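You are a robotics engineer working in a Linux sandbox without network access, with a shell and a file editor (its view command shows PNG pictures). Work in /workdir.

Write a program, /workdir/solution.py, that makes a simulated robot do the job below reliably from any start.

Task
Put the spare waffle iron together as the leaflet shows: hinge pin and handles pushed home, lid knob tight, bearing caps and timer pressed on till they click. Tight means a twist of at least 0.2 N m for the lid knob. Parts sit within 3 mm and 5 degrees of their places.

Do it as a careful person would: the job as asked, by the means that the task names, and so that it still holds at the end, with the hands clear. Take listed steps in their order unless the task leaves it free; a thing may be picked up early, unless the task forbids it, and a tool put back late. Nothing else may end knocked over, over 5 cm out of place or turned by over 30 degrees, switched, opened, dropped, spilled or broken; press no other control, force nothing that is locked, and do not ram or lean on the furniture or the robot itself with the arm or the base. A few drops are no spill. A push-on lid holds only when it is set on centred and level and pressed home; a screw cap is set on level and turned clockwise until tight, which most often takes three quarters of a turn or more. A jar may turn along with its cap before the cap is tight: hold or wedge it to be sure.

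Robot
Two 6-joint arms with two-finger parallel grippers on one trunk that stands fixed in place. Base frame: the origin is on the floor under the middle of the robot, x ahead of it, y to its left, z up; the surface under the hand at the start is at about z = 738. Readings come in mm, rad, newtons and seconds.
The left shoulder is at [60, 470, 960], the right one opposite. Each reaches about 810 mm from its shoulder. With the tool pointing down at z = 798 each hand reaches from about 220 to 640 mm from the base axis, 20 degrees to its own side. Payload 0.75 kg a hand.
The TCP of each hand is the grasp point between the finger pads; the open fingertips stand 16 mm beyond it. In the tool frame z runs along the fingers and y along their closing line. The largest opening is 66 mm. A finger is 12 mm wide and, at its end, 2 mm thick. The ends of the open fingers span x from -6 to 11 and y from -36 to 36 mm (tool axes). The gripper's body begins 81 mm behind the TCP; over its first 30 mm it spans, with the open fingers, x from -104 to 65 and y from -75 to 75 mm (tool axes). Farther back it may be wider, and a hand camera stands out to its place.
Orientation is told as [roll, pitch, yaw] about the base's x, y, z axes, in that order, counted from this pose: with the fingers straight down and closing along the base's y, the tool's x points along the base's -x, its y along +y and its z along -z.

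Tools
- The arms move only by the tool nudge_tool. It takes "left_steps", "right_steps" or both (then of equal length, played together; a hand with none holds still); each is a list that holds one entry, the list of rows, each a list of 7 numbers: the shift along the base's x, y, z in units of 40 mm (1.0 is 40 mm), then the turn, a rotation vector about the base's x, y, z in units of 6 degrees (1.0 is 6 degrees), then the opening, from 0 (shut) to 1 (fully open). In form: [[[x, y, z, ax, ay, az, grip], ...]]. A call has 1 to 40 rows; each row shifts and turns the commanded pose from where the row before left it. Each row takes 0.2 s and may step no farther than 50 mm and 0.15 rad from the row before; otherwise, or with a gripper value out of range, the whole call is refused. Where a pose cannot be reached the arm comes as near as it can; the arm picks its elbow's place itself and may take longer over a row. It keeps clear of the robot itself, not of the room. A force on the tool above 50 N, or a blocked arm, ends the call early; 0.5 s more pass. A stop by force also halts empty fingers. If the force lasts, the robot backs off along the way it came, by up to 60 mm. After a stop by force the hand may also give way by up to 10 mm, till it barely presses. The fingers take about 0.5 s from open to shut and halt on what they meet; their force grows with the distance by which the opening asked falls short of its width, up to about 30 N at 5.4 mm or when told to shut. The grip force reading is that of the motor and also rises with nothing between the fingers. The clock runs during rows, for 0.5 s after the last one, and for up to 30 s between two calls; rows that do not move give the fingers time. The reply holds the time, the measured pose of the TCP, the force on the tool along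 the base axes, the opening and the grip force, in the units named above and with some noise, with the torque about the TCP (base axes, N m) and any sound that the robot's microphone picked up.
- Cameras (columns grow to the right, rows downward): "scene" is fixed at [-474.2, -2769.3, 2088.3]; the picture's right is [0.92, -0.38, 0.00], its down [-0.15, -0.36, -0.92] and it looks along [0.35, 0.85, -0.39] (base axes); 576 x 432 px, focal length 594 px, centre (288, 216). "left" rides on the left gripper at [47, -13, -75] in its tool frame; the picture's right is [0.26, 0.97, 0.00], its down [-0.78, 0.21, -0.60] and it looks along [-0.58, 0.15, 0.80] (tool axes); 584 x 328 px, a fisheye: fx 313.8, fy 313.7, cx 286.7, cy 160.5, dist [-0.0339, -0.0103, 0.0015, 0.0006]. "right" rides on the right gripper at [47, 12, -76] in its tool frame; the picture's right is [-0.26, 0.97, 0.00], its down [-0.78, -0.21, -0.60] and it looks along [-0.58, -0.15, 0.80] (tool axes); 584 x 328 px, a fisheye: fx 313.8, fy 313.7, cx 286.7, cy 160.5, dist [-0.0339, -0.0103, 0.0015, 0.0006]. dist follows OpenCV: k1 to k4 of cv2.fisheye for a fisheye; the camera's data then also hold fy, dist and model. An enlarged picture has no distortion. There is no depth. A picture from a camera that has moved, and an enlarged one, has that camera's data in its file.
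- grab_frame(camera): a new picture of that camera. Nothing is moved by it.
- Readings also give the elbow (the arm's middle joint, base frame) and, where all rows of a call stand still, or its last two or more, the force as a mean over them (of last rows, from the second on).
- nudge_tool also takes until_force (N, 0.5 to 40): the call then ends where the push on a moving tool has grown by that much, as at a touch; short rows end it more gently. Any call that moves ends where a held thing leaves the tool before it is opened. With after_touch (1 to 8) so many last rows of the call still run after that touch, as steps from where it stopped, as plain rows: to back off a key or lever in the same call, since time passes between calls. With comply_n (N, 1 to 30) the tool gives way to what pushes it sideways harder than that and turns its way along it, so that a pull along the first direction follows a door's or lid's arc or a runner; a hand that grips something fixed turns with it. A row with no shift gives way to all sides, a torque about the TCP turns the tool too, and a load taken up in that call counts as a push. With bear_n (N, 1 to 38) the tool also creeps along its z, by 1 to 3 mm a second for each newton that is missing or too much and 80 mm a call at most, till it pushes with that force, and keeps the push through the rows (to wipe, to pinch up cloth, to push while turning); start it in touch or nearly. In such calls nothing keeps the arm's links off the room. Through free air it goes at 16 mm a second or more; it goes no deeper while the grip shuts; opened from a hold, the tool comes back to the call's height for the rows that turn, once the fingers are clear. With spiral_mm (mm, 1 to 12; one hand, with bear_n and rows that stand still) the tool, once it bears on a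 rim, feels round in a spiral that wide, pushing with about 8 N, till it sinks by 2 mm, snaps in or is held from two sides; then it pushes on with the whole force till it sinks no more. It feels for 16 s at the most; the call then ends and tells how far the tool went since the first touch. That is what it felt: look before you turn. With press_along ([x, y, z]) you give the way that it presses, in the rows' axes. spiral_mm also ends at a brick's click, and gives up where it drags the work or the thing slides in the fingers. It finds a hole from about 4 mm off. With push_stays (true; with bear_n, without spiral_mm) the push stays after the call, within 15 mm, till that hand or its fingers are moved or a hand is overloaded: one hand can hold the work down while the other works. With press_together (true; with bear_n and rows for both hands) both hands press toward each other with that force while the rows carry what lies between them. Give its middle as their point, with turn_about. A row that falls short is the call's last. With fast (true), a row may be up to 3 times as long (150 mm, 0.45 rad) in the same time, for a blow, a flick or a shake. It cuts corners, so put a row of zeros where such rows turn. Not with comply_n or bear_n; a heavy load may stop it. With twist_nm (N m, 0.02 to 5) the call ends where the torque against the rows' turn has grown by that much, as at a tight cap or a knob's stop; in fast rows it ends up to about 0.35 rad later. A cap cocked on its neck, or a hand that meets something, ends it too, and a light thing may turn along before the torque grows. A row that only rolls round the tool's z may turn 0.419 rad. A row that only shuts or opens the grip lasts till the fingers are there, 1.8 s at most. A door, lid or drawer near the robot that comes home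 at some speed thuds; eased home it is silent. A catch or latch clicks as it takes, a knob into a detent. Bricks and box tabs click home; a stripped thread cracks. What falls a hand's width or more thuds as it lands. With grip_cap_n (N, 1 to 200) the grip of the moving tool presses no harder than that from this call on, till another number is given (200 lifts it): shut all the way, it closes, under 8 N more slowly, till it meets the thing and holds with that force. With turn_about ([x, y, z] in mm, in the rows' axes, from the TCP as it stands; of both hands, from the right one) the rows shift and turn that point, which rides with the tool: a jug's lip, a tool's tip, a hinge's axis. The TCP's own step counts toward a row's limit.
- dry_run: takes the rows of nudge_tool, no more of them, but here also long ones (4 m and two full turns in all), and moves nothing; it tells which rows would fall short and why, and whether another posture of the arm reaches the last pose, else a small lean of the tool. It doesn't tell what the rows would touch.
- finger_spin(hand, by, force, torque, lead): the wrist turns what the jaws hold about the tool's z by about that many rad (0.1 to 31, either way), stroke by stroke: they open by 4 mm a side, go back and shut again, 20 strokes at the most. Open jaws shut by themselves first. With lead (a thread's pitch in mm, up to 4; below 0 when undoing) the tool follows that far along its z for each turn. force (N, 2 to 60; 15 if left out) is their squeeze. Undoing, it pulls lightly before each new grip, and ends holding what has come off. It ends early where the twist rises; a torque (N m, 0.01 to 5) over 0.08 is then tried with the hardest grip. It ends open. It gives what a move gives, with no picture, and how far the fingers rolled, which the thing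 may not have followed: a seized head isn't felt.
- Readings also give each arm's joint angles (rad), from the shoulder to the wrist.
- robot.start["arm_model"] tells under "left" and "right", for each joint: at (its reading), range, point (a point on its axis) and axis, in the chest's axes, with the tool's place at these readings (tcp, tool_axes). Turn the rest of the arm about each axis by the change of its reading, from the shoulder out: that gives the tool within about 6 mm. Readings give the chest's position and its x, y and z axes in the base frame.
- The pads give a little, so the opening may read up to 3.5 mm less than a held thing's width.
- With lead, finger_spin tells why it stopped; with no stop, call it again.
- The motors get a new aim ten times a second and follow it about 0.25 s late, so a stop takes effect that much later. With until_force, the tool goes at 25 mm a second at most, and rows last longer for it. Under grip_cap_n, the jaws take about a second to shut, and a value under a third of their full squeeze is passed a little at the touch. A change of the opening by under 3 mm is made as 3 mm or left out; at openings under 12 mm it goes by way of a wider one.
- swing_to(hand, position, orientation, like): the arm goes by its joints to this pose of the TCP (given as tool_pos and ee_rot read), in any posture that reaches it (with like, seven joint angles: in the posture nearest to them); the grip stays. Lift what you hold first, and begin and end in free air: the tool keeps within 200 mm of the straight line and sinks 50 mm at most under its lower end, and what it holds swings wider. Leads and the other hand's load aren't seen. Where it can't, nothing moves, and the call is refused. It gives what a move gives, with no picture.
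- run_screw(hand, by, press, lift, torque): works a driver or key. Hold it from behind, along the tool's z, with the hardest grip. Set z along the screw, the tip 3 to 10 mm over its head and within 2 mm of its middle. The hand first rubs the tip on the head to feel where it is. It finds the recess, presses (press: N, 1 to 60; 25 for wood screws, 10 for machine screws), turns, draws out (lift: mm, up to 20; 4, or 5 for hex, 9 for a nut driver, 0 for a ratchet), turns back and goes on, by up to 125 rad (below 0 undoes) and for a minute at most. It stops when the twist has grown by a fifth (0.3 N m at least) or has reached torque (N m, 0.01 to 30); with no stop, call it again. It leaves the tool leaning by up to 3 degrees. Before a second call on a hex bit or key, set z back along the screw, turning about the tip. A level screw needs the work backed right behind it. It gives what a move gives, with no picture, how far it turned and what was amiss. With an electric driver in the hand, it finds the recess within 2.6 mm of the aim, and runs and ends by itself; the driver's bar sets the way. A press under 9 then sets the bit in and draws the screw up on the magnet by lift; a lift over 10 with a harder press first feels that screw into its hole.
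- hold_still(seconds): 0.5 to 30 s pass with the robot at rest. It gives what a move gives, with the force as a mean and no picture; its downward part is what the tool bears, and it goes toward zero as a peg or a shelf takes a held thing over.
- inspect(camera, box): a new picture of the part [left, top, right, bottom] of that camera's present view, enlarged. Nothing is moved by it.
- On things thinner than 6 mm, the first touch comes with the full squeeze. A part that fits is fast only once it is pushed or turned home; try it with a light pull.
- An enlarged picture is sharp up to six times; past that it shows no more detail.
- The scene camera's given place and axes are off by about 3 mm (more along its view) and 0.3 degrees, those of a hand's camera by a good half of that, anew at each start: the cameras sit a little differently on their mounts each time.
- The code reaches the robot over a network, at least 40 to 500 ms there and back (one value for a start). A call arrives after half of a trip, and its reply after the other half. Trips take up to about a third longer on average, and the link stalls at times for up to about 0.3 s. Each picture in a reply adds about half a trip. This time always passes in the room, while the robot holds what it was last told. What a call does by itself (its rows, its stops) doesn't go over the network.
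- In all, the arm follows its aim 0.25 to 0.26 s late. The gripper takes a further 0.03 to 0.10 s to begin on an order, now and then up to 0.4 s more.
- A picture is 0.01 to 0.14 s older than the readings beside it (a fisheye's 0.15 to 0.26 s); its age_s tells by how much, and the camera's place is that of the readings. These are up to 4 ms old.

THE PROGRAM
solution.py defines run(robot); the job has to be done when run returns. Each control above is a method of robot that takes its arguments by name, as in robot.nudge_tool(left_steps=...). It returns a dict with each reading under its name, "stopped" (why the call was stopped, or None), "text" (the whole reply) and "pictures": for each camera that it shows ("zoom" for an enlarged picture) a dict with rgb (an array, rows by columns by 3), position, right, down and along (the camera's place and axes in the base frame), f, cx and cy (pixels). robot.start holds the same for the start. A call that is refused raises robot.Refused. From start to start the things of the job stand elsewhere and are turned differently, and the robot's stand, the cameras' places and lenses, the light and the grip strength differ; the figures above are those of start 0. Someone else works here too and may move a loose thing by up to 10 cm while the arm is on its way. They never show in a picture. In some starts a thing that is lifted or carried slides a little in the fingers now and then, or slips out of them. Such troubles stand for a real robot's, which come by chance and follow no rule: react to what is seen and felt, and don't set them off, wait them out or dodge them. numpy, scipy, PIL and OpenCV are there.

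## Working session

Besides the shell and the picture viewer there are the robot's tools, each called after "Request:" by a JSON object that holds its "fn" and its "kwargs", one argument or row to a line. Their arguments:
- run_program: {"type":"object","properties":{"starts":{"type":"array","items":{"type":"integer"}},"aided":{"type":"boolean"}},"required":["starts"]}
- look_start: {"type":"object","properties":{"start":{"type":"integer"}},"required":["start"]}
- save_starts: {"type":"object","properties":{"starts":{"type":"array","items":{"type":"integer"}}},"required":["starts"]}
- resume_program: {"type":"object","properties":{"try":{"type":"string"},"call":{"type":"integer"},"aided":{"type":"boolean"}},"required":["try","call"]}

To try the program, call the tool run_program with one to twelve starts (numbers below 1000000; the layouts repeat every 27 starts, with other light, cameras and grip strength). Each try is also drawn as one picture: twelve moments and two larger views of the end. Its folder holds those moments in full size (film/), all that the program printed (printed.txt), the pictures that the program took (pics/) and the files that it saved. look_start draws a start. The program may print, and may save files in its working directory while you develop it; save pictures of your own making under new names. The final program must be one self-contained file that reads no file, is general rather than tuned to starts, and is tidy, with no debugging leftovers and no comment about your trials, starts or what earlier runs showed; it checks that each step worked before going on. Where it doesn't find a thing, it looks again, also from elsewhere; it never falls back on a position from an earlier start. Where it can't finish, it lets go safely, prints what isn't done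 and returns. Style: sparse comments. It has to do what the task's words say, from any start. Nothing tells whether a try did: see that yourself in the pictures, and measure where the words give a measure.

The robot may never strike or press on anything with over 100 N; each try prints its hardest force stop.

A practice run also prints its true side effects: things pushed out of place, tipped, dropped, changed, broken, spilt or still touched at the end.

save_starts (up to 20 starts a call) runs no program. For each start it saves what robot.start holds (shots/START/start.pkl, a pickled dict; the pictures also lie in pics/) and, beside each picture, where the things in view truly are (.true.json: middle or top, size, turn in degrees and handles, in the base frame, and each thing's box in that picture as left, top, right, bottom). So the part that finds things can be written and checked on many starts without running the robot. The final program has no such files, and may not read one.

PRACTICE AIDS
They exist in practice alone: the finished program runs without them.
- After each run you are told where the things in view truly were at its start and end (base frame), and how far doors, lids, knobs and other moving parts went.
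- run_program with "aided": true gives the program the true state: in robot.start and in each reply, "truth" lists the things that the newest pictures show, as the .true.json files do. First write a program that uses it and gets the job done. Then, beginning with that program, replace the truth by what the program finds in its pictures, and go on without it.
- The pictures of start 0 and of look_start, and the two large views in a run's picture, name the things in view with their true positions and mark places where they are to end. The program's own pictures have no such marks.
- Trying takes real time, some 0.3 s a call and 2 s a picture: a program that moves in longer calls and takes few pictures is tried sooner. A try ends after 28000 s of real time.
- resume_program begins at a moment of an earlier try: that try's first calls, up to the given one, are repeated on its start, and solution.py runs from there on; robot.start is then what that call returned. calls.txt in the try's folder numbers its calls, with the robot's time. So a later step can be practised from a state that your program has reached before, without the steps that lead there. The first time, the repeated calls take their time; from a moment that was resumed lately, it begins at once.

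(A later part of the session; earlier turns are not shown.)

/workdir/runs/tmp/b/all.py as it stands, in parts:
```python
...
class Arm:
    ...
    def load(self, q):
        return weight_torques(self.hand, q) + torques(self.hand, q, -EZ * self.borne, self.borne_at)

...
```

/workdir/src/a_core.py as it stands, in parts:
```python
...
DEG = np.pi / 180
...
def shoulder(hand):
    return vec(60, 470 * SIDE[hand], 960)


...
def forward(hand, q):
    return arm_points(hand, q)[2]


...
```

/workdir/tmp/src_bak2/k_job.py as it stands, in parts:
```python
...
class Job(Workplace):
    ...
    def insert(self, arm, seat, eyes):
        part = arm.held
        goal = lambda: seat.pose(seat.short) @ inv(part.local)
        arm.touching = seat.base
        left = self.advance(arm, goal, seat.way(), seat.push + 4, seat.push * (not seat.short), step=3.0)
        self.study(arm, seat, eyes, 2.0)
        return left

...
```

Request:
{"fn": "run_program", "kwargs": {
  "starts": [0,1,2,4,6,7,9,10,12,14,17,22],
  "aided": true
}}

```text
start 0: the program ran to its end; ended at 1443 s after 790 calls; force stops 8, the hardest at 50 N; side effects: none; picture: runs/037_start0/film.png
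truly, at the start (base frame, mm): waffle iron frame middle [591.0, -113.0, 790.0], turned -84.0 degrees; drip pan middle [762.0, -538.0, 754.0], turned -130.0 degrees; bearing block middle [337.0, -168.0, 758.0], turned -98.0 degrees; bearing block middle [457.0, -282.0, 758.0], turned 61.0 degrees; iron housing middle [337.0, 285.0, 762.0], turned 95.0 degrees; eared waffle grid middle [585.0, 185.0, 750.0], turned -87.0 degrees; bossed waffle grid middle [655.0, 442.0, 767.0], turned -12.0 degrees; iron lid middle [451.0, -560.0, 761.0], turned -77.0 degrees; hinge pin middle [332.0, -307.0, 748.0], turned -157.0 degrees; iron handle middle [393.0, -88.0, 748.0], turned -22.0 degrees; iron handle middle [699.0, -331.0, 748.0], turned -7.0 degrees; bearing cap middle [373.0, 3.0, 756.0], turned -58.0 degrees; bearing cap middle [272.0, -40.0, 756.0], turned 150.0 degrees; lid knob middle [310.0, -112.0, 748.0], turned -140.0 degrees; clip-on timer middle [423.0, -191.0, 748.0], turned -64.0 degrees
truly, at the end (base frame, mm): waffle iron frame middle [366.0, -141.0, 790.0], turned -85.0 degrees; drip pan middle [366.0, -140.0, 772.0], turned 95.0 degrees; bearing block middle [379.0, -291.0, 850.0], turned -85.0 degrees; iron housing middle [370.0, -181.0, 868.0], turned -85.0 degrees; eared waffle grid middle [553.0, 91.0, 750.0], turned -95.0 degrees; bossed waffle grid middle [655.0, 442.0, 767.0], turned -12.0 degrees; iron lid middle [451.0, -560.0, 761.0], turned -77.0 degrees; hinge pin middle [512.0, -363.0, 748.0], turned 97.0 degrees; iron handle middle [386.0, -361.0, 864.0], turned -85.0 degrees; iron handle middle [699.0, -331.0, 748.0], turned -7.0 degrees; bearing cap middle [379.0, -291.0, 860.0], turned 95.0 degrees; bearing cap middle [354.0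, 8.0, 860.0], turned 95.0 degrees; lid knob middle [526.0, -612.0, 748.0], turned 140.0 degrees; clip-on timer middle [356.0, -629.0, 748.0], turned 156.0 degrees

start 1: the program ran to its end; ended at 357 s after 150 calls; force stops 0; side effects: none; picture: runs/037_start1/film.png
truly, at the start (base frame, mm): waffle iron frame middle [635.0, -116.0, 795.0], turned -85.0 degrees; drip pan middle [701.0, -568.0, 759.0], turned 25.0 degrees; bearing block middle [434.0, -18.0, 763.0], turned -117.0 degrees; bearing block middle [462.0, -115.0, 763.0], turned -97.0 degrees; iron housing middle [371.0, 271.0, 767.0], turned -84.0 degrees; eared waffle grid middle [628.0, 184.0, 755.0], turned -86.0 degrees; bossed waffle grid middle [669.0, 393.0, 772.0], turned -89.0 degrees; iron lid middle [447.0, -562.0, 766.0], turned -86.0 degrees; hinge pin middle [456.0, -183.0, 753.0], turned -80.0 degrees; iron handle middle [457.0, -282.0, 753.0], turned -134.0 degrees; iron handle middle [742.0, -358.0, 753.0], turned 100.0 degrees; bearing cap middle [363.0, -200.0, 761.0], turned -23.0 degrees; bearing cap middle [391.0, -82.0, 761.0], turned -168.0 degrees; lid knob middle [329.0, -304.0, 753.0], turned 129.0 degrees; clip-on timer middle [313.0, -25.0, 753.0], turned -69.0 degrees
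truly, at the end (base frame, mm): waffle iron frame middle [635.0, -116.0, 795.0], turned -85.0 degrees; drip pan middle [701.0, -568.0, 759.0], turned 25.0 degrees; bearing block middle [434.0, -18.0, 763.0], turned -117.0 degrees; bearing block middle [462.0, -115.0, 763.0], turned -97.0 degrees; iron housing middle [371.0, 271.0, 767.0], turned -84.0 degrees; eared waffle grid middle [628.0, 184.0, 755.0], turned -86.0 degrees; bossed waffle grid middle [669.0, 393.0, 772.0], turned -89.0 degrees; iron lid middle [447.0, -562.0, 766.0], turned -86.0 degrees; hinge pin middle [456.0, -183.0, 753.0], turned -80.0 degrees; iron handle middle [457.0, -282.0, 753.0], turned -134.0 degrees; iron handle middle [742.0, -358.0, 753.0], turned 100.0 degrees; bearing cap middle [363.0, -200.0, 761.0], turned -23.0 degrees; bearing cap middle [391.0, -82.0, 761.0], turned -168.0 degrees; lid knob middle [329.0, -304.0, 753.0], turned 129.0 degrees; clip-on timer middle [313.0, -25.0, 753.0], turned -69.0 degrees

start 2: the program ran to its end; ended at 1486 s after 733 calls; force stops 4, the hardest at 50 N; side effects: none; picture: runs/037_start2/film.png
truly, at the start (base frame, mm): waffle iron frame middle [586.0, -157.0, 796.0], turned -91.0 degrees; drip pan middle [635.0, -626.0, 760.0], turned -34.0 degrees; bearing block middle [375.0, -37.0, 764.0], turned -154.0 degrees; bearing block middle [265.0, -93.0, 764.0], turned 77.0 degrees; iron housing middle [377.0, 255.0, 768.0], turned -89.0 degrees; eared waffle grid middle [610.0, 142.0, 756.0], turned -91.0 degrees; bossed waffle grid middle [697.0, 367.0, 773.0], turned -17.0 degrees; iron lid middle [370.0, -579.0, 767.0], turned -95.0 degrees; hinge pin middle [408.0, -232.0, 754.0], turned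 -179.0 degrees; iron handle middle [656.0, -404.0, 754.0], turned -153.0 degrees; iron handle middle [540.0, -387.0, 754.0], turned 31.0 degrees; bearing cap middle [436.0, -104.0, 762.0], turned -120.0 degrees; bearing cap middle [309.0, -152.0, 762.0], turned 5.0 degrees; lid knob middle [301.0, -216.0, 754.0], turned -180.0 degrees; clip-on timer middle [343.0, -273.0, 754.0], turned -162.0 degrees
truly, at the end (base frame, mm): waffle iron frame middle [350.0, -158.0, 796.0], turned -91.0 degrees; drip pan middle [351.0, -157.0, 778.0], turned 89.0 degrees; bearing block middle [347.0, -308.0, 856.0], turned 89.0 degrees; iron housing middle [349.0, -198.0, 874.0], turned -91.0 degrees; eared waffle grid middle [563.0, 77.0, 756.0], turned -131.0 degrees; bossed waffle grid middle [697.0, 367.0, 773.0], turned -17.0 degrees; iron lid middle [370.0, -579.0, 767.0], turned -95.0 degrees; hinge pin middle [535.0, -455.0, 754.0], turned 119.0 degrees; iron handle middle [656.0, -404.0, 754.0], turned -153.0 degrees; iron handle middle [346.0, -379.0, 869.0], turned -91.0 degrees; bearing cap middle [353.0, -8.0, 866.0], turned -91.0 degrees; bearing cap middle [347.0, -308.0, 866.0], turned 89.0 degrees; lid knob middle [441.0, -645.0, 754.0], turned 96.0 degrees; clip-on timer middle [430.0, -715.0, 754.0], turned 150.0 degrees

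start 4: the program ran to its end; ended at 1753 s after 835 calls; force stops 0; side effects: iron bowl on the floor; picture: runs/037_start4/film.png
truly, at the start (base frame, mm): waffle iron frame middle [683.0, -225.0, 796.0], turned -90.0 degrees; drip pan middle [757.0, -643.0, 760.0], turned -39.0 degrees; bearing block middle [353.0, -309.0, 764.0], turned -163.0 degrees; bearing block middle [529.0, -113.0, 764.0], turned -139.0 degrees; iron housing middle [426.0, 138.0, 768.0], turned -91.0 degrees; eared waffle grid middle [683.0, 103.0, 756.0], turned -88.0 degrees; bossed waffle grid middle [717.0, 330.0, 773.0], turned 2.0 degrees; iron lid middle [444.0, -664.0, 767.0], turned -90.0 degrees; hinge pin middle [490.0, -237.0, 754.0], turned -53.0 degrees; iron handle middle [487.0, -331.0, 754.0], turned -112.0 degrees; iron handle middle [578.0, -451.0, 754.0], turned -80.0 degrees; bearing cap middle [336.0, -138.0, 762.0], turned 174.0 degrees; bearing cap middle [435.0, -149.0, 762.0], turned 49.0 degrees; lid knob middle [382.0, -382.0, 754.0], turned 176.0 degrees; clip-on timer middle [711.0, -449.0, 754.0], turned 13.0 degrees
truly, at the end (base frame, mm): waffle iron frame middle [446.0, -77.0, 796.0], turned -93.0 degrees; drip pan middle [445.0, -77.0, 778.0], turned -93.0 degrees; bearing block middle [452.0, 72.0, 856.0], turned 87.0 degrees; bearing block middle [439.0, -227.0, 856.0], turned 87.0 degrees; eared waffle grid middle [683.0, 103.0, 756.0], turned -88.0 degrees; bossed waffle grid middle [717.0, 330.0, 773.0], turned 2.0 degrees; iron lid middle [444.0, -664.0, 767.0], turned -90.0 degrees; hinge pin middle [366.0, -799.0, 754.0], turned -150.0 degrees; iron handle middle [368.0, -720.0, 754.0], turned 150.0 degrees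; iron handle middle [578.0, -451.0, 754.0], turned -80.0 degrees; bearing cap middle [588.0, -540.0, 762.0], turned -180.0 degrees; bearing cap middle [505.0, -749.0, 762.0], turned -30.0 degrees; lid knob middle [518.0, -451.0, 754.0], turned 151.0 degrees; clip-on timer middle [711.0, -449.0, 754.0], turned 13.0 degrees

start 6: the program ran to its end; ended at 1522 s after 851 calls; force stops 14, the hardest at 50 N; side effects: none; picture: runs/037_start6/film.png
truly, at the start (base frame, mm): waffle iron frame middle [627.0, -140.0, 801.0], turned -92.0 degrees; drip pan middle [613.0, -630.0, 765.0], turned 10.0 degrees; bearing block middle [429.0, -101.0, 769.0], turned 60.0 degrees; bearing block middle [297.0, -301.0, 769.0], turned -173.0 degrees; iron housing middle [400.0, 255.0, 774.0], turned -92.0 degrees; eared waffle grid middle [646.0, 144.0, 762.0], turned -93.0 degrees; bossed waffle grid middle [715.0, 397.0, 778.0], turned -154.0 degrees; iron lid middle [373.0, -533.0, 772.0], turned -94.0 degrees; hinge pin middle [452.0, -185.0, 759.0], turned -97.0 degrees; iron handle middle [727.0, -422.0, 759.0], turned 98.0 degrees; iron handle middle [598.0, -411.0, 759.0], turned -19.0 degrees; bearing cap middle [377.0, -2.0, 767.0], turned 135.0 degrees; bearing cap middle [362.0, -71.0, 767.0], turned -104.0 degrees; lid knob middle [337.0, -167.0, 760.0], turned 0.0 degrees; clip-on timer middle [384.0, -269.0, 759.0], turned 148.0 degrees
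truly, at the end (base frame, mm): waffle iron frame middle [391.0, -135.0, 801.0], turned -93.0 degrees; drip pan middle [390.0, -135.0, 783.0], turned 87.0 degrees; bearing block middle [385.0, -284.0, 861.0], turned 88.0 degrees; iron housing middle [389.0, -175.0, 880.0], turned -92.0 degrees; eared waffle grid middle [609.0, 85.0, 762.0], turned -13.0 degrees; bossed waffle grid middle [715.0, 397.0, 778.0], turned -154.0 degrees; iron lid middle [373.0, -533.0, 772.0], turned -94.0 degrees; hinge pin middle [531.0, -348.0, 759.0], turned -92.0 degrees; iron handle middle [727.0, -422.0, 759.0], turned 98.0 degrees; iron handle middle [382.0, -355.0, 875.0], turned -92.0 degrees; bearing cap middle [398.0, 15.0, 871.0], turned -92.0 degrees; bearing cap middle [384.0, -284.0, 871.0], turned -93.0 degrees; lid knob middle [511.0, -407.0, 760.0], turned -20.0 degrees; clip-on timer middle [451.0, -664.0, 759.0], turned 148.0 degrees

start 7: the program ran to its end; ended at 1047 s after 463 calls; force stops 0; side effects: none; picture: runs/037_start7/film.png
truly, at the start (base frame, mm): waffle iron frame middle [626.0, -63.0, 789.0], turned -88.0 degrees; drip pan middle [749.0, -523.0, 753.0], turned 115.0 degrees; bearing block middle [473.0, 48.0, 757.0], turned 44.0 degrees; bearing block middle [476.0, -40.0, 757.0], turned -113.0 degrees; iron housing middle [381.0, 319.0, 761.0], turned -92.0 degrees; eared waffle grid middle [633.0, 212.0, 749.0], turned -89.0 degrees; bossed waffle grid middle [725.0, 408.0, 766.0], turned 0.0 degrees; iron lid middle [421.0, -496.0, 760.0], turned -90.0 degrees; hinge pin middle [323.0, -167.0, 747.0], turned -9.0 degrees; iron handle middle [411.0, -219.0, 747.0], turned 132.0 degrees; iron handle middle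 [581.0, -342.0, 747.0], turned -41.0 degrees; bearing cap middle [345.0, 5.0, 755.0], turned -80.0 degrees; bearing cap middle [374.0, -58.0, 755.0], turned 144.0 degrees; lid knob middle [281.0, 52.0, 747.0], turned -7.0 degrees; clip-on timer middle [434.0, -140.0, 747.0], turned -72.0 degrees
truly, at the end (base frame, mm): waffle iron frame middle [626.0, -63.0, 789.0], turned -88.0 degrees; drip pan middle [749.0, -523.0, 753.0], turned 115.0 degrees; bearing block middle [473.0, 48.0, 757.0], turned 44.0 degrees; bearing block middle [476.0, -40.0, 757.0], turned -113.0 degrees; iron housing middle [381.0, 319.0, 761.0], turned -92.0 degrees; eared waffle grid middle [633.0, 212.0, 749.0], turned -89.0 degrees; bossed waffle grid middle [725.0, 408.0, 766.0], turned 0.0 degrees; iron lid middle [421.0, -496.0, 760.0], turned -90.0 degrees; hinge pin middle [323.0, -167.0, 747.0], turned -9.0 degrees; iron handle middle [411.0, -219.0, 747.0], turned 132.0 degrees; iron handle middle [581.0, -342.0, 747.0], turned -41.0 degrees; bearing cap middle [345.0, 5.0, 755.0], turned -80.0 degrees; bearing cap middle [374.0, -58.0, 755.0], turned 144.0 degrees; lid knob middle [281.0, 52.0, 747.0], turned -7.0 degrees; clip-on timer middle [434.0, -140.0, 747.0], turned -72.0 degrees

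start 9: the program ran to its end; ended at 1107 s after 545 calls; force stops 0; side effects: none; picture: runs/037_start9/film.png
truly, at the start (base frame, mm): waffle iron frame middle [596.0, -82.0, 788.0], turned -95.0 degrees; drip pan middle [670.0, -544.0, 752.0], turned 143.0 degrees; bearing block middle [257.0, -110.0, 756.0], turned 9.0 degrees; bearing block middle [425.0, -63.0, 756.0], turned 155.0 degrees; iron housing middle [377.0, 347.0, 761.0], turned -95.0 degrees; eared waffle grid middle [678.0, 252.0, 749.0], turned -89.0 degrees; bossed waffle grid middle [710.0, 470.0, 765.0], turned -9.0 degrees; iron lid middle [346.0, -464.0, 759.0], turned -94.0 degrees; hinge pin middle [262.0, -194.0, 746.0], turned 176.0 degrees; iron handle middle [640.0, -313.0, 746.0], turned 177.0 degrees; iron handle middle [532.0, -351.0, 746.0], turned 145.0 degrees; bearing cap middle [320.0, -166.0, 754.0], turned 28.0 degrees; bearing cap middle [409.0, 8.0, 754.0], turned 26.0 degrees; lid knob middle [346.0, -43.0, 747.0], turned 52.0 degrees; clip-on timer middle [424.0, -198.0, 746.0], turned 148.0 degrees
truly, at the end (base frame, mm): waffle iron frame middle [350.0, -138.0, 788.0], turned -95.0 degrees; drip pan middle [351.0, -138.0, 770.0], turned -95.0 degrees; bearing block middle [362.0, 11.0, 848.0], turned 85.0 degrees; bearing block middle [338.0, -288.0, 848.0], turned -95.0 degrees; iron housing middle [364.0, 295.0, 761.0], turned -133.0 degrees; eared waffle grid middle [678.0, 252.0, 749.0], turned -89.0 degrees; bossed waffle grid middle [710.0, 470.0, 765.0], turned -9.0 degrees; iron lid middle [341.0, -523.0, 759.0], turned -94.0 degrees; hinge pin middle [520.0, -446.0, 746.0], turned 83.0 degrees; iron handle middle [640.0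, -313.0, 746.0], turned 177.0 degrees; iron handle middle [532.0, -351.0, 746.0], turned 145.0 degrees; bearing cap middle [413.0, -607.0, 754.0], turned -35.0 degrees; bearing cap middle [536.0, 363.0, 754.0], turned -6.0 degrees; lid knob middle [533.0, -618.0, 747.0], turned -47.0 degrees; clip-on timer middle [477.0, -563.0, 746.0], turned 145.0 degrees

start 10: the program ran to its end; ended at 901 s after 540 calls; force stops 0; side effects: none; picture: runs/037_start10/film.png
truly, at the start (base frame, mm): waffle iron frame middle [622.0, -116.0, 789.0], turned -88.0 degrees; drip pan middle [774.0, -517.0, 753.0], turned 148.0 degrees; bearing block middle [470.0, -53.0, 757.0], turned 140.0 degrees; bearing block middle [434.0, -305.0, 757.0], turned 9.0 degrees; iron housing middle [382.0, 286.0, 762.0], turned -93.0 degrees; eared waffle grid middle [629.0, 202.0, 750.0], turned -88.0 degrees; bossed waffle grid middle [672.0, 433.0, 766.0], turned 49.0 degrees; iron lid middle [403.0, -538.0, 760.0], turned -89.0 degrees; hinge pin middle [323.0, -221.0, 747.0], turned -42.0 degrees; iron handle middle [453.0, -241.0, 747.0], turned -151.0 degrees; iron handle middle [548.0, -366.0, 747.0], turned 121.0 degrees; bearing cap middle [337.0, -303.0, 755.0], turned -121.0 degrees; bearing cap middle [409.0, -48.0, 755.0], turned -20.0 degrees; lid knob middle [315.0, -43.0, 748.0], turned 18.0 degrees; clip-on timer middle [459.0, -153.0, 747.0], turned -95.0 degrees
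truly, at the end (base frame, mm): waffle iron frame middle [622.0, -116.0, 789.0], turned -88.0 degrees; drip pan middle [774.0, -517.0, 753.0], turned 148.0 degrees; bearing block middle [470.0, -53.0, 757.0], turned 140.0 degrees; bearing block middle [434.0, -305.0, 757.0], turned 9.0 degrees; iron housing middle [382.0, 286.0, 762.0], turned -93.0 degrees; eared waffle grid middle [629.0, 202.0, 750.0], turned -88.0 degrees; bossed waffle grid middle [672.0, 433.0, 766.0], turned 49.0 degrees; iron lid middle [403.0, -538.0, 760.0], turned -89.0 degrees; hinge pin middle [323.0, -221.0, 747.0], turned -42.0 degrees; iron handle middle [453.0, -241.0, 747.0], turned -151.0 degrees; iron handle middle [548.0, -366.0, 747.0], turned 121.0 degrees; bearing cap middle [337.0, -303.0, 755.0], turned -121.0 degrees; bearing cap middle [409.0, -48.0, 755.0], turned -20.0 degrees; lid knob middle [315.0, -43.0, 748.0], turned 18.0 degrees; clip-on timer middle [459.0, -153.0, 747.0], turned -95.0 degrees

start 12: the program ran to its end; ended at 2567 s after 1011 calls; force stops 0; side effects: iron bearing0 on the floor; picture: runs/037_start12/film.png
truly, at the start (base frame, mm): waffle iron frame middle [589.0, -144.0, 799.0], turned -88.0 degrees; drip pan middle [749.0, -562.0, 763.0], turned -166.0 degrees; bearing block middle [378.0, -48.0, 767.0], turned 10.0 degrees; bearing block middle [435.0, -47.0, 767.0], turned 151.0 degrees; iron housing middle [359.0, 249.0, 771.0], turned -89.0 degrees; eared waffle grid middle [603.0, 139.0, 759.0], turned -89.0 degrees; bossed waffle grid middle [649.0, 350.0, 776.0], turned 77.0 degrees; iron lid middle [402.0, -597.0, 770.0], turned -89.0 degrees; hinge pin middle [386.0, -212.0, 757.0], turned -64.0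 degrees; iron handle middle [655.0, -377.0, 757.0], turned 126.0 degrees; iron handle middle [537.0, -350.0, 757.0], turned 175.0 degrees; bearing cap middle [313.0, -5.0, 765.0], turned -103.0 degrees; bearing cap middle [375.0, -141.0, 765.0], turned -90.0 degrees; lid knob middle [296.0, -170.0, 757.0], turned 34.0 degrees; clip-on timer middle [438.0, -332.0, 757.0], turned -130.0 degrees
truly, at the end (base frame, mm): waffle iron frame middle [589.0, -144.0, 799.0], turned -88.0 degrees; drip pan middle [749.0, -562.0, 763.0], turned -166.0 degrees; bearing block middle [435.0, -47.0, 767.0], turned 151.0 degrees; iron housing middle [346.0, 250.0, 771.0], turned -111.0 degrees; eared waffle grid middle [603.0, 139.0, 759.0], turned -89.0 degrees; bossed waffle grid middle [649.0, 350.0, 776.0], turned 77.0 degrees; iron lid middle [402.0, -597.0, 770.0], turned -89.0 degrees; hinge pin middle [513.0, -407.0, 757.0], turned -89.0 degrees; iron handle middle [655.0, -377.0, 757.0], turned 126.0 degrees; iron handle middle [537.0, -350.0, 757.0], turned 175.0 degrees; bearing cap middle [313.0, -5.0, 765.0], turned -103.0 degrees; bearing cap middle [531.0, -595.0, 765.0], turned 153.0 degrees; lid knob middle [349.0, -755.0, 757.0], turned -65.0 degrees; clip-on timer middle [546.0, -485.0, 757.0], turned -147.0 degrees

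start 14: the program ran to its end; ended at 361 s after 178 calls; force stops 0; side effects: none; picture: runs/037_start14/film.png
truly, at the start (base frame, mm): waffle iron frame middle [562.0, -203.0, 787.0], turned -97.0 degrees; drip pan middle [676.0, -688.0, 751.0], turned -101.0 degrees; bearing block middle [422.0, -158.0, 755.0], turned 1.0 degrees; bearing block middle [417.0, -86.0, 755.0], turned 68.0 degrees; iron housing middle [370.0, 194.0, 760.0], turned -95.0 degrees; eared waffle grid middle [596.0, 79.0, 748.0], turned -96.0 degrees; bossed waffle grid middle [667.0, 306.0, 764.0], turned 24.0 degrees; iron lid middle [292.0, -599.0, 758.0], turned -92.0 degrees; hinge pin middle [286.0, -304.0, 745.0], turned 102.0 degrees; iron handle middle [392.0, -350.0, 745.0], turned -68.0 degrees; iron handle middle [558.0, -476.0, 745.0], turned -73.0 degrees; bearing cap middle [347.0, -110.0, 753.0], turned -72.0 degrees; bearing cap middle [282.0, -64.0, 753.0], turned 158.0 degrees; lid knob middle [250.0, -214.0, 746.0], turned -148.0 degrees; clip-on timer middle [351.0, -235.0, 745.0], turned -64.0 degrees
truly, at the end (base frame, mm): waffle iron frame middle [562.0, -203.0, 787.0], turned -97.0 degrees; drip pan middle [676.0, -688.0, 751.0], turned -101.0 degrees; bearing block middle [422.0, -158.0, 755.0], turned 1.0 degrees; bearing block middle [417.0, -86.0, 755.0], turned 68.0 degrees; iron housing middle [370.0, 194.0, 760.0], turned -95.0 degrees; eared waffle grid middle [596.0, 79.0, 748.0], turned -96.0 degrees; bossed waffle grid middle [667.0, 306.0, 764.0], turned 24.0 degrees; iron lid middle [292.0, -599.0, 758.0], turned -92.0 degrees; hinge pin middle [286.0, -304.0, 745.0], turned 102.0 degrees; iron handle middle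 [392.0, -350.0, 745.0], turned -68.0 degrees; iron handle middle [558.0, -476.0, 745.0], turned -73.0 degrees; bearing cap middle [347.0, -110.0, 753.0], turned -72.0 degrees; bearing cap middle [282.0, -64.0, 753.0], turned 158.0 degrees; lid knob middle [250.0, -214.0, 746.0], turned -148.0 degrees; clip-on timer middle [351.0, -235.0, 745.0], turned -64.0 degrees

start 17: the program ran to its end; ended at 924 s after 496 calls; force stops 23, the hardest at 50 N; side effects: none; picture: runs/037_start17/film.png
truly, at the start (base frame, mm): waffle iron frame middle [630.0, -215.0, 793.0], turned -89.0 degrees; drip pan middle [704.0, -694.0, 757.0], turned 119.0 degrees; bearing block middle [378.0, -106.0, 761.0], turned -138.0 degrees; bearing block middle [425.0, -229.0, 761.0], turned 94.0 degrees; iron housing middle [363.0, 165.0, 766.0], turned -86.0 degrees; eared waffle grid middle [617.0, 94.0, 754.0], turned -86.0 degrees; bossed waffle grid middle [688.0, 318.0, 770.0], turned 93.0 degrees; iron lid middle [441.0, -627.0, 764.0], turned -83.0 degrees; hinge pin middle [295.0, -229.0, 751.0], turned 173.0 degrees; iron handle middle [436.0, -340.0, 751.0], turned -78.0 degrees; iron handle middle [735.0, -517.0, 751.0], turned -169.0 degrees; bearing cap middle [458.0, -95.0, 759.0], turned -76.0 degrees; bearing cap middle [361.0, -220.0, 759.0], turned -116.0 degrees; lid knob middle [448.0, -159.0, 752.0], turned -20.0 degrees; clip-on timer middle [595.0, -491.0, 751.0], turned -56.0 degrees
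truly, at the end (base frame, mm): waffle iron frame middle [358.0, -144.0, 793.0], turned -93.0 degrees; drip pan middle [716.0, -656.0, 757.0], turned 91.0 degrees; bearing block middle [508.0, -693.0, 761.0], turned 150.0 degrees; bearing block middle [309.0, -625.0, 761.0], turned -29.0 degrees; iron housing middle [359.0, 243.0, 766.0], turned -114.0 degrees; eared waffle grid middle [617.0, 94.0, 754.0], turned -86.0 degrees; bossed waffle grid middle [688.0, 318.0, 770.0], turned 93.0 degrees; iron lid middle [441.0, -627.0, 764.0], turned -83.0 degrees; hinge pin middle [526.0, -432.0, 751.0], turned 91.0 degrees; iron handle middle [380.0, -724.0, 751.0], turned 152.0 degrees; iron handle middle [735.0, -516.0, 751.0], turned -169.0 degrees; bearing cap middle [577.0, -581.0, 759.0], turned -179.0 degrees; bearing cap middle [340.0, -783.0, 759.0], turned 92.0 degrees; lid knob middle [354.0, -444.0, 752.0], turned -81.0 degrees; clip-on timer middle [595.0, -491.0, 751.0], turned -56.0 degrees
While clearing the hands: no free way for the right hand.

start 22: the program ran to its end; ended at 1416 s after 837 calls; force stops 15, the hardest at 50 N; side effects: none; picture: runs/037_start22/film.png
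truly, at the start (base frame, mm): waffle iron frame middle [615.0, -151.0, 801.0], turned -91.0 degrees; drip pan middle [694.0, -622.0, 765.0], turned -114.0 degrees; bearing block middle [449.0, -39.0, 769.0], turned -43.0 degrees; bearing block middle [348.0, -273.0, 769.0], turned 32.0 degrees; iron housing middle [387.0, 245.0, 774.0], turned -87.0 degrees; eared waffle grid middle [632.0, 145.0, 762.0], turned -91.0 degrees; bossed waffle grid middle [646.0, 377.0, 778.0], turned 116.0 degrees; iron lid middle [374.0, -553.0, 772.0], turned -90.0 degrees; hinge pin middle [374.0, -323.0, 759.0], turned 90.0 degrees; iron handle middle [643.0, -410.0, 759.0], turned -27.0 degrees; iron handle middle [554.0, -407.0, 759.0], turned -80.0 degrees; bearing cap middle [391.0, -21.0, 767.0], turned -13.0 degrees; bearing cap middle [458.0, -249.0, 767.0], turned 138.0 degrees; lid knob middle [284.0, -186.0, 760.0], turned -87.0 degrees; clip-on timer middle [377.0, -204.0, 759.0], turned 120.0 degrees
truly, at the end (base frame, mm): waffle iron frame middle [382.0, -154.0, 801.0], turned -91.0 degrees; drip pan middle [381.0, -154.0, 783.0], turned -91.0 degrees; bearing block middle [380.0, -304.0, 861.0], turned 89.0 degrees; iron housing middle [382.0, -194.0, 880.0], turned -91.0 degrees; eared waffle grid middle [639.0, 141.0, 762.0], turned -91.0 degrees; bossed waffle grid middle [646.0, 377.0, 778.0], turned 116.0 degrees; iron lid middle [374.0, -553.0, 772.0], turned -90.0 degrees; hinge pin middle [546.0, -548.0, 759.0], turned 61.0 degrees; iron handle middle [643.0, -410.0, 759.0], turned -27.0 degrees; iron handle middle [379.0, -374.0, 875.0], turned -91.0 degrees; bearing cap middle [385.0, -4.0, 871.0], turned 87.0 degrees; bearing cap middle [379.0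, -304.0, 871.0], turned -91.0 degrees; lid knob middle [326.0, -696.0, 760.0], turned -176.0 degrees; clip-on timer middle [465.0, -616.0, 759.0], turned -1.0 degrees
```

```bash
cd /workdir && for s in 0 1 2 4 6 7 9 10 12 14 17 22; do echo "--- $s"; grep -E "^(TROUBLE|LOST|FAILED|FINISHED|[A-Za-z.]*(Error|Trouble))" runs/037_start$s/out.txt | cut -c1-170 | head -14; done
```

```text
--- 0
TROUBLE c680 Trouble('the left hand was stopped on its way') | <lambda> do_step fit_eared install line_up make_way travel
TROUBLE c709 Trouble('the left hand was stopped on its way') | <lambda> do_step fit_eared install line_up make_way travel
TROUBLE c741 Trouble('the eared grid slipped out') | <lambda> do_step fit_eared install line_up study measure_held
LOST c741 eared grid
TROUBLE c776 Trouble('the left hand was stopped on its way') | <lambda> do_step fit_eared install line_up make_way travel
TROUBLE c788 Trouble('the eared grid slipped out') | free_hands put_back set_down measure_held
FAILED
LOST c788 eared grid
--- 1
LOST c90 eared grid
LOST c115 bossed grid
LOST c121 eared grid
FAILED
--- 2
TROUBLE c626 Trouble('the left hand was stopped on its way') | <lambda> do_step fit_eared install line_up make_way travel
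TROUBLE c631 Trouble('the eared grid slipped out') | free_hands put_back set_down measure_held
LOST c631 eared grid
TROUBLE c662 Trouble('the left hand was stopped on its way') | <lambda> do_step fit_eared install line_up make_way travel
TROUBLE c696 Trouble('the left hand was stopped on its way') | <lambda> do_step fit_eared install line_up make_way travel
LOST c696 eared grid
TROUBLE c730 Trouble('the eared grid slipped out') | <lambda> do_step fit_eared install line_up study measure_held
FAILED
LOST c730 eared grid
--- 4
LOST c38 bearing cap
TROUBLE c461 Trouble('the housing slipped out') | <lambda> do_step fit_housing lower_housing study_housing
LOST c465 housing
TROUBLE c465 Trouble('the housing is not where it was') | <lambda> do_step fit_housing reach_for sight
TROUBLE c589 Trouble('not found: housing') | survey
TROUBLE c713 Trouble('not found: housing') | survey
LOST c833 housing
TROUBLE c833 Trouble('the housing is not where it was') | <lambda> do_step fit_housing stage_housing shift_to take take reach_for sight
FAILED
--- 6
TROUBLE c668 Trouble('the left hand was stopped on its way') | <lambda> do_step fit_eared install line_up make_way travel
TROUBLE c707 Trouble('the left hand was stopped on its way') | <lambda> do_step fit_eared install line_up make_way travel
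TROUBLE c754 Trouble('the eared grid slipped out') | <lambda> do_step fit_eared install line_up study measure_held
LOST c754 eared grid
TROUBLE c790 Trouble('the left hand was stopped on its way') | <lambda> do_step fit_eared install line_up make_way travel
TROUBLE c825 Trouble('the left hand was stopped on its way') | <lambda> do_step fit_eared install line_up make_way travel
FAILED
--- 7
LOST c53 handle
LOST c53 bearing cap
LOST c69 bearing cap
LOST c77 drip pan
LOST c82 handle
LOST c82 timer
LOST c90 hinge pin
LOST c90 handle
LOST c90 timer
LOST c120 timer
LOST c128 lid knob
LOST c159 drip pan
LOST c164 bearing block
LOST c171 handle
--- 9
LOST c64 hinge pin
TROUBLE c473 Trouble('the right hand was stopped on its way') | <lambda> do_step fit_housing reach_for make_way travel
TROUBLE c489 Trouble('the right hand was stopped on its way') | <lambda> do_step fit_housing reach_for make_way travel
TROUBLE c505 Trouble('the right hand was stopped on its way') | <lambda> do_step fit_housing reach_for make_way travel
TROUBLE c521 Trouble('the right hand was stopped on its way') | <lambda> do_step fit_housing reach_for make_way travel
TROUBLE c537 Trouble('the right hand was stopped on its way') | <lambda> do_step fit_housing reach_for make_way travel
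FAILED
--- 10
LOST c52 bearing cap
LOST c52 timer
LOST c60 handle
LOST c60 bearing cap
LOST c60 bearing block
LOST c60 bearing block
LOST c66 frame
LOST c66 bearing block
LOST c70 hinge pin
LOST c70 handle
LOST c70 bearing cap
LOST c70 bearing cap
LOST c70 timer
LOST c70 bearing block
--- 12
LOST c213 bearing block
TROUBLE c213 Trouble('the bearing block is not where it was') | prepare park shift_to set_down sight
TROUBLE c343 Trouble('not found: bearing block') | survey
TROUBLE c455 Trouble('not found: bearing block') | survey
TROUBLE c567 Trouble('not found: bearing block') | survey
TROUBLE c677 Trouble('not found: bearing block') | survey
TROUBLE c787 Trouble('not found: bearing block') | survey
TROUBLE c899 Trouble('not found: bearing block') | survey
TROUBLE c1009 Trouble('not found: bearing block') | survey
FAILED
--- 14
LOST c76 lid knob
LOST c153 lid knob
FAILED
--- 17
LOST c50 hinge pin
LOST c66 lid knob
TROUBLE c351 Trouble('the right hand was stopped on its way') | <lambda> do_step fit_pan lay_on install line_up make_way travel
TROUBLE c363 Trouble('no free way for the right hand') | free_hands put_back set_down make_way travel
TROUBLE c392 Trouble('the right hand was stopped on its way') | <lambda> do_step fit_pan lay_on install line_up make_way travel
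TROUBLE c435 Trouble('the right hand was stopped on its way') | <lambda> do_step fit_pan lay_on install line_up make_way travel
TROUBLE c466 Trouble('the right hand was stopped on its way') | <lambda> do_step fit_pan lay_on install line_up make_way travel
FAILED
--- 22
LOST c59 hinge pin
TROUBLE c700 Trouble('the left hand was stopped on its way') | <lambda> do_step fit_eared install line_up make_way travel
LOST c719 eared grid
TROUBLE c719 Trouble('the eared grid is not where it was') | free_hands put_back set_down sight
TROUBLE c751 Trouble('the left hand was stopped on its way') | <lambda> do_step fit_eared install line_up make_way travel
TROUBLE c767 Trouble('the left hand was stopped on its way') | free_hands put_back set_down make_way travel
TROUBLE c802 Trouble('the left hand was stopped on its way') | <lambda> do_step fit_eared install line_up make_way travel
FAILED
```

```bash
cd /workdir && awk '/attempt done=7/,/TROUBLE c626/' runs/037_start2/out.txt | cut -c1-330 | head -40; echo; awk '/attempt done=7/,/TROUBLE c700/' runs/037_start22/out.txt | grep -E "take|held|!!" | cut -c1-330;  echo; grep -B12 "TROUBLE c351" runs/037_start17/out.txt | grep -E "take|held|!!" | cut -c1-400; echo;  grep -B3 "TROUBLE c473" runs/037_start9/out.txt | cut -c1-450
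```

```text
#### attempt done=7 eared grid c609 t1187 cpu118
## saved s7 609
== take eared grid left c609 r 634 tilt 30 slant 0
    v611 l eared grid    ok  m0.83 n348 s 2.1 d(1.4 1.2 1.0 | -0.1 0.0 -0.3) err [-13.76  29.2    0.34] 1.5
    v611 l bossed grid   ok  m0.83 n 75 s12.4 d(-2.8 0.7 1.3 | 0.2 -0.1 0.7) err [-19.73  31.09   0.43] -0.0
      adv c617 l F0.0 left 1.2 off (-0.2 -0.8 1.6 | -0.2 -0.1 0.0) w18.1 f[-16.   6.   5.] dq[-0.2  1.   0.1  0.6 -0.6 -0.8]
      adv c618 l F0.0 left 1.1 off (0.6 -0.3 1.7 | 0.0 -0.3 -0.2) w18.1 f[-17.   6.   4.] dq[-0.3  1.   0.3  0.6 -0.5 -0.7]
      adv c619 l F2.0 left 0.4 off (1.5 -0.5 1.4 | -0.3 -0.6 0.1) w18.1 f[14. -4.  6.] dq[-0.1  1.1  1.1  0.6 -0.2 -0.7]
    v622 l eared grid    ok  m0.82 n246 s26.6 d(3.7 -2.2 -10.9 | -5.1 -5.4 -1.3) err [-14.6   30.82  17.87] 1.5
   held w6.3 (2.5 0.3 1.5 | -5.2 0.6 4.3)
   !! call 623 nudge_tool {'stopped': 'stopped in row 6 (left hand): the force on the tool passed its limit at 50 N (the readings are from after the stop); the commanded pose is now the measured one'}
   !! call 626 nudge_tool {'stopped': 'stopped in row 7 (left hand): the force on the tool passed its limit at 50 N (the readings are from after the stop); the commanded pose is now the measured one'}
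TROUBLE c626 Trouble('the left hand was stopped on its way') | <lambda> do_step fit_eared install line_up make_way travel

== take eared grid left c687 r 665 tilt 40 slant 0
   held w6.3 (2.3 0.5 0.3 | -0.0 -1.8 2.2)
   !! call 697 nudge_tool {'stopped': 'stopped in row 3 (left hand): the force on the tool passed its limit at 50 N (the readings are from after the stop); the commanded pose is now the measured one'}
   !! call 700 nudge_tool {'stopped': 'stopped in row 3 (left hand): the force on the tool passed its limit at 50 N (the readings are from after the stop); the commanded pose is now the measured one'}

== take drip pan right c339 r 624 tilt 20 slant 0
   held w3.8 (-0.6 -0.1 1.4 | 0.4 0.5 0.0)
   !! call 351 nudge_tool {'stopped': 'stopped in row 8 (right hand): the force on the tool passed its limit at 50 N (the readings are from after the stop); the commanded pose is now the measured one'}

      adv c470 l F0.0 left -0.2 off (0.1 0.0 -0.2 | 0.1 -0.1 -0.1) w66.0 f[ 2. -0.  5.] dq[ 0.1  0.7  0.8  0.3 -0.3 -0.1]
   !! call 471 nudge_tool {'right hand out of reach, approached as far as the arm can': "row 25 (row 25: the arm would meet the robot's body; short by 4.0 mm and 0.0 rad)"}
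   !! call 473 nudge_tool {'right hand out of reach, approached as far as the arm can': "row 1 (row 1: the arm would meet the robot's body; short by 21.0 mm and 0.017 rad)"}
TROUBLE c473 Trouble('the right hand was stopped on its way') | <lambda> do_step fit_housing reach_for make_way travel
```

View /workdir/runs/037_start2/film.png

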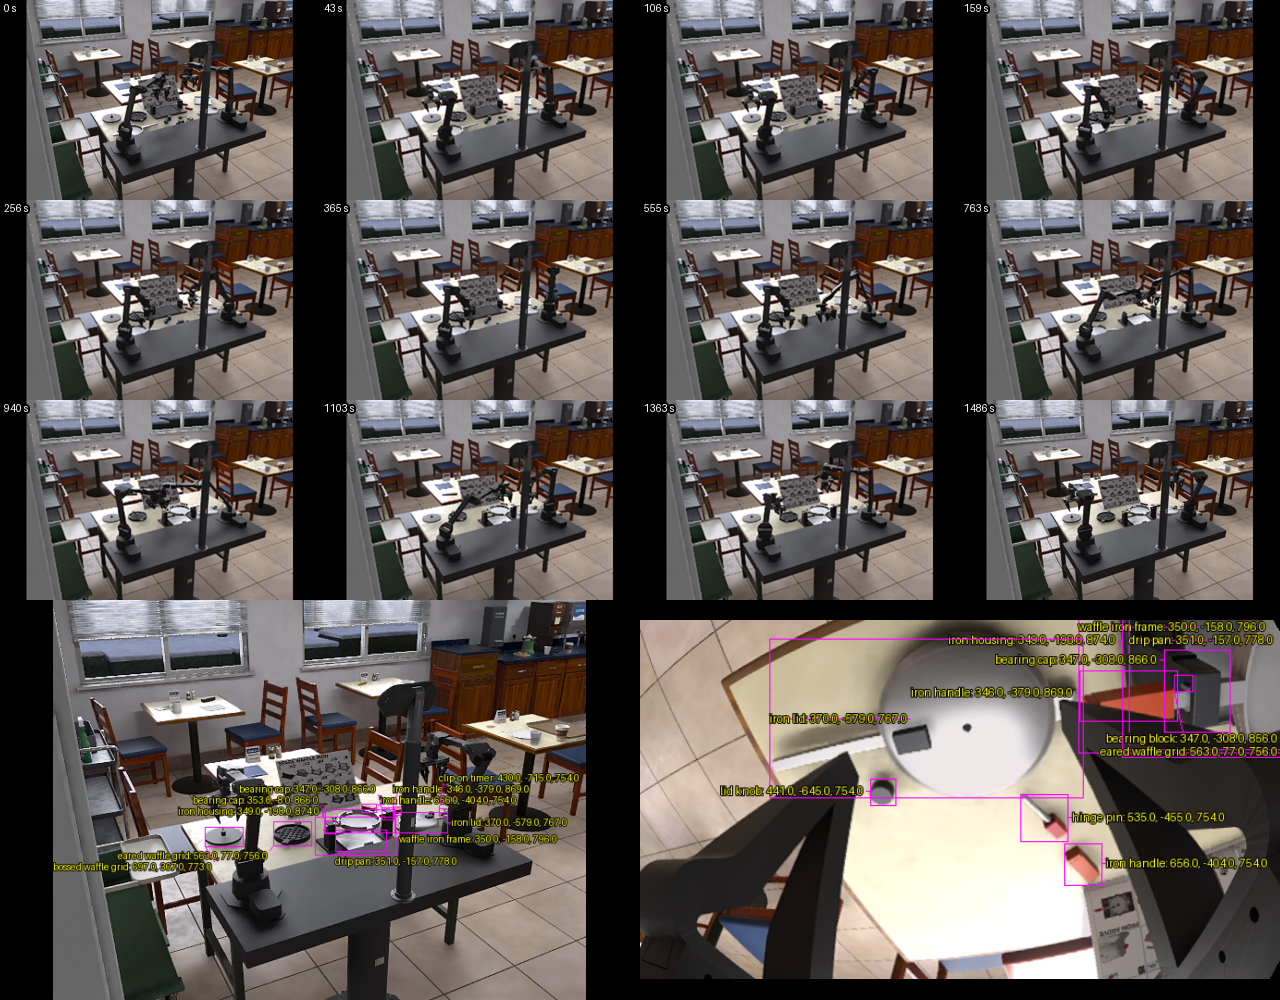

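```bash
cd /workdir && cat > tmp/m.py <<'EOF'
import pickle, sys, numpy as np
sys.path.insert(0,'.')
exec(open('src/a_core.py').read())
np.set_printoptions(suppress=True, precision=1, linewidth=220)
run, a, b = sys.argv[1], int(sys.argv[2]), int(sys.argv[3])
for m in pickle.load(open(f'runs/{run}/moves.pkl','rb')):
    if a <= m['n'] <= b:
        T = forward(m['hand'], m['q'])
        print(m['n'], m['hand'][0], 'q', m['q']/DEG, 'tcp', T[:3,3], 'r %.0f' % np.linalg.norm((T[:3,3]-shoulder(m['hand']))[:2]), 'lag', (m['aim']+m['sag']-m['q'])/DEG, 'load', m['load'][1:3], 'f', m['force'], 'bias', m['bias'][1:3]/DEG)
EOF
python tmp/m.py 037_start2 619 640; echo; python tmp/m.py 037_start22 693 705; echo; python tmp/m.py 037_start17 346 356; sed -n '623p;626p' runs/037_start2/calls.txt | cut -c1-900
```

```text
619 l q [ 21.6  57.8  55.3  13.4  37.8 -30.1] tcp [663.4 200.4 780.1] r 661 lag [-0.1  1.1  1.1  0.6 -0.2 -0.7] load [9.9 3.9] f [13.7 -4.1  6.1] bias [ 0.  -0.6]
620 l q [ 21.6  57.8  55.3  13.8  37.8 -29.6] tcp [663.4 200.2 780.2] r 661 lag [-0.1  1.1  1.1  0.3 -0.2 -1.2] load [9.9 3.9] f [10.5 -4.1  5.5] bias [ 0.  -0.6]
621 l q [ 21.6  55.6  55.2  13.1  40.8 -29.1] tcp [661.  200.3 801. ] r 659 lag [-0.2 -1.7  0.   0.2 -0.3  0.2] load [11.2  4.7] f [  4.7  -2.1 -12.7] bias [ 0.  -0.6]
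623 l q [ 29.8  55.6  49.1   8.3  49.5 -18.9] tcp [621.  123.5 825.8] r 659 lag [-0.1 -0.8  0.4  0.3 -0.5  0.1] load [11.3  4.8] f [ 2.8 -2.2 -0.7] bias [ 0.8 -0.4]
624 r q [ -6.6 -26.2 121.9  -2.3  83.8  -7.7] tcp [ 279.2 -503.2 1026. ] r 222 lag [ 0.4  0.1 -0.5 -1.   0.4  1.1] load [2.2 3.9] f [ 7.3 -0.4  1.4] bias [-0.2 -0.3]
626 l q [ 30.1  55.4  44.6   7.4  57.  -17.3] tcp [615.8 123.1 846.4] r 655 lag [-0.1 -0.8  0.4  0.3 -0.5  0.1] load [11.3  4.8] f [ 1.  -2.4  0.5] bias [ 0.8 -0.4]
628 l q [ 30.   52.9  38.4   6.7  64.1 -15.4] tcp [619.7 122.3 906.1] r 659 lag [-0.1 -0.8  0.4  0.3 -0.5  0.1] load [11.3  4.9] f [-12.4   7.9  -3.1] bias [ 0.8 -0.4]
630 l q [ 19.7  55.7  51.   19.5  45.7 -29.1] tcp [668.9 201.2 824.2] r 666 lag [ 0.1  1.1  0.5  0.1 -0.6 -0.5] load [11.3  4.8] f [-15.6   5.5   2.5] bias [ 0.8 -0.4]
632 r q [ 43.8   1.4  85.6   3.4 102.   -4.9] tcp [ 294.4 -229.5 1077.1] r 336 lag [ 0.4  0.1 -0.4 -1.   0.5  0.8] load [5.2 3.8] f [-6.4 -5.8 -5.7] bias [-0.4  0.2]
634 r q [-23.  -17.7 105.3   3.1 102.1  -7.8] tcp [ 277.6 -550.9 1079.9] r 232 lag [-0.3  0.1 -0.8 -1.   0.6  0.4] load [3.1 3.8] f [ 7.8 -2.9  4.8] bias [0.1 0.1]
636 r q [-18.8  23.3  58.5   4.4  97.4  -4.9] tcp [ 513.  -608.3 1055.3] r 474 lag [ 0.2  1.3 -1.9 -0.8  0.7  0.6] load [7.5 3.9] f [-12.2   4.2  -4.4] bias [-0.3  0.8]
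638 r q [  8.8  33.6  36.7   7.2 115.8  16.7] tcp [ 527.5 -374.5 1080.6] r 477 lag [-0.   1.  -1.3 -1.   1.   0.7] load [8.1 3.6] f [-18.8  -2.7  -9.4] bias [-0.6  1.5]
640 r q [25.7 15.8 69.7  4.2 93.9 -5.8] tcp [ 450.5 -266.  1056.9] r 441 lag [ 0.2 -0.7  0.  -1.1  0.3  0.5] load [6.8 3.9] f [14.1  6.6  5.1] bias [-0.4  1.3]

693 l q [ 19.1  58.   57.6  28.   28.9 -46.4] tcp [685.2 205.1 785.6] r 679 lag [ 0.2  0.9  0.7  0.8 -0.4 -0.9] load [10.  4.] f [-18.3   6.8   6.3] bias [-0.1 -0.3]
694 l q [ 19.2  58.2  57.4  27.8  29.  -45.3] tcp [685.1 204.6 784.5] r 679 lag [ 0.1  0.7  0.9  1.  -0.5 -2. ] load [10.   3.9] f [-14.3   5.    6.1] bias [-0.1 -0.3]
695 l q [ 19.3  57.5  57.6  25.6  31.4 -42.5] tcp [679.1 205.8 786.1] r 673 lag [ 0.1 -3.3  0.6  0.4 -0.  -0.9] load [11.2  4.7] f [ 39.4 -13.2 -23.7] bias [-0.1 -0.3]
697 l q [ 19.3  57.3  57.4  24.8  32.8 -41.6] tcp [676.3 206.  786.8] r 670 lag [-0.  -2.3  0.3  0.5 -0.2 -1. ] load [11.2  4.6] f [ 3.2 -1.3 -0.5] bias [ 2.3 -0.3]
698 r q [ -5.4 -25.2 121.1  -0.5  81.4  -9.4] tcp [ 293.  -494.1 1026.5] r 234 lag [-0.3 -0.3 -0.8 -0.7  1.2  0.4] load [2.4 3.9] f [ 7.8 -0.3  2.5] bias [-0.1  0.3]
700 l q [ 19.3  57.3  56.9  24.1  34.7 -40.8] tcp [673.3 206.5 786.7] r 668 lag [-0.  -2.3  0.3  0.5 -0.2 -1. ] load [11.2  4.6] f [ 1.1 -1.1 -0.2] bias [ 2.3 -0.3]
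702 l q [ 19.6  57.3  55.6  21.6  35.1 -38.1] tcp [677.8 205.7 793.6] r 672 lag [-0.  -2.3  0.3  0.5 -0.2 -1. ] load [11.2  4.7] f [ 33.4 -11.5 -29.8] bias [ 2.3 -0.3]
704 l q [ 19.5  57.3  54.9  21.8  34.9 -38.5] tcp [681.6 205.2 798.2] r 676 lag [-0.  -5.   0.6  0.3 -1.   0.8] load [11.3  4.7] f [ 33.6 -11.6 -27.3] bias [ 2.3 -0.3]

346 r q [ -19.1   59.8   49.4  -19.5   58.  -130.3] tcp [ 627.6 -726.9  775.2] r 623 lag [ 0.4  2.1 -3.6  0.3  2.9  0.3] load [9.9 3.9] f [-17.    6.1   4. ] bias [-1.3  3.4]
347 r q [ -19.1   59.8   49.2  -19.5   58.  -130.4] tcp [ 628.  -727.   775.3] r 623 lag [ 0.4  2.1 -3.4  0.2  2.8  0.5] load [9.9 3.9] f [-7.8  3.4  3.1] bias [-1.3  3.4]
348 r q [ -19.1   59.4   48.6  -18.8   61.1 -131.4] tcp [ 622.6 -724.2  781. ] r 617 lag [ 0.4 -1.9 -3.6  0.1  3.4  0.5] load [11.3  4.6] f [ 26.1  -9.1 -20.3] bias [-1.3  3.4]
350 l q [  0.8 -24.2 120.   -3.7  85.8  -1.9] tcp [ 284.7  479.8 1028.6] r 225 lag [-0.4 -0.2  0.2 -0.1  0.1 -0.1] load [2.4 3.9] f [ 7.7 -0.6  2.1] bias [-0.1 -0. ]
351 r q [ -16.1   59.6   43.1  -18.5   69.  -131.1] tcp [ 632.2 -696.5  805.1] r 615 lag [ 0.5 -1.  -3.3  0.1  3.2  0.6] load [11.3  4.7] f [-4.5  0.7 -2.5] bias [1.  3.3]
353 r q [ -17.2   59.5   43.1  -18.5   68.3 -132.3] tcp [ 630.3 -708.2  807. ] r 618 lag [ 0.5 -1.  -3.3  0.1  3.2  0.6] load [11.3  4.7] f [-12.8   3.4  -1.6] bias [1.  3.3]
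355 r q [ -17.6   59.7   42.9  -18.6   68.3 -132.6] tcp [ 629.  -712.6  806.2] r 619 lag [ 0.5 -1.  -3.3  0.1  3.2  0.6] load [11.4  4.7] f [-8.5  2.9 -1.6] bias [1.  3.3]
623 1217.2 s nudge_tool
626 1226.4 s nudge_tool
```

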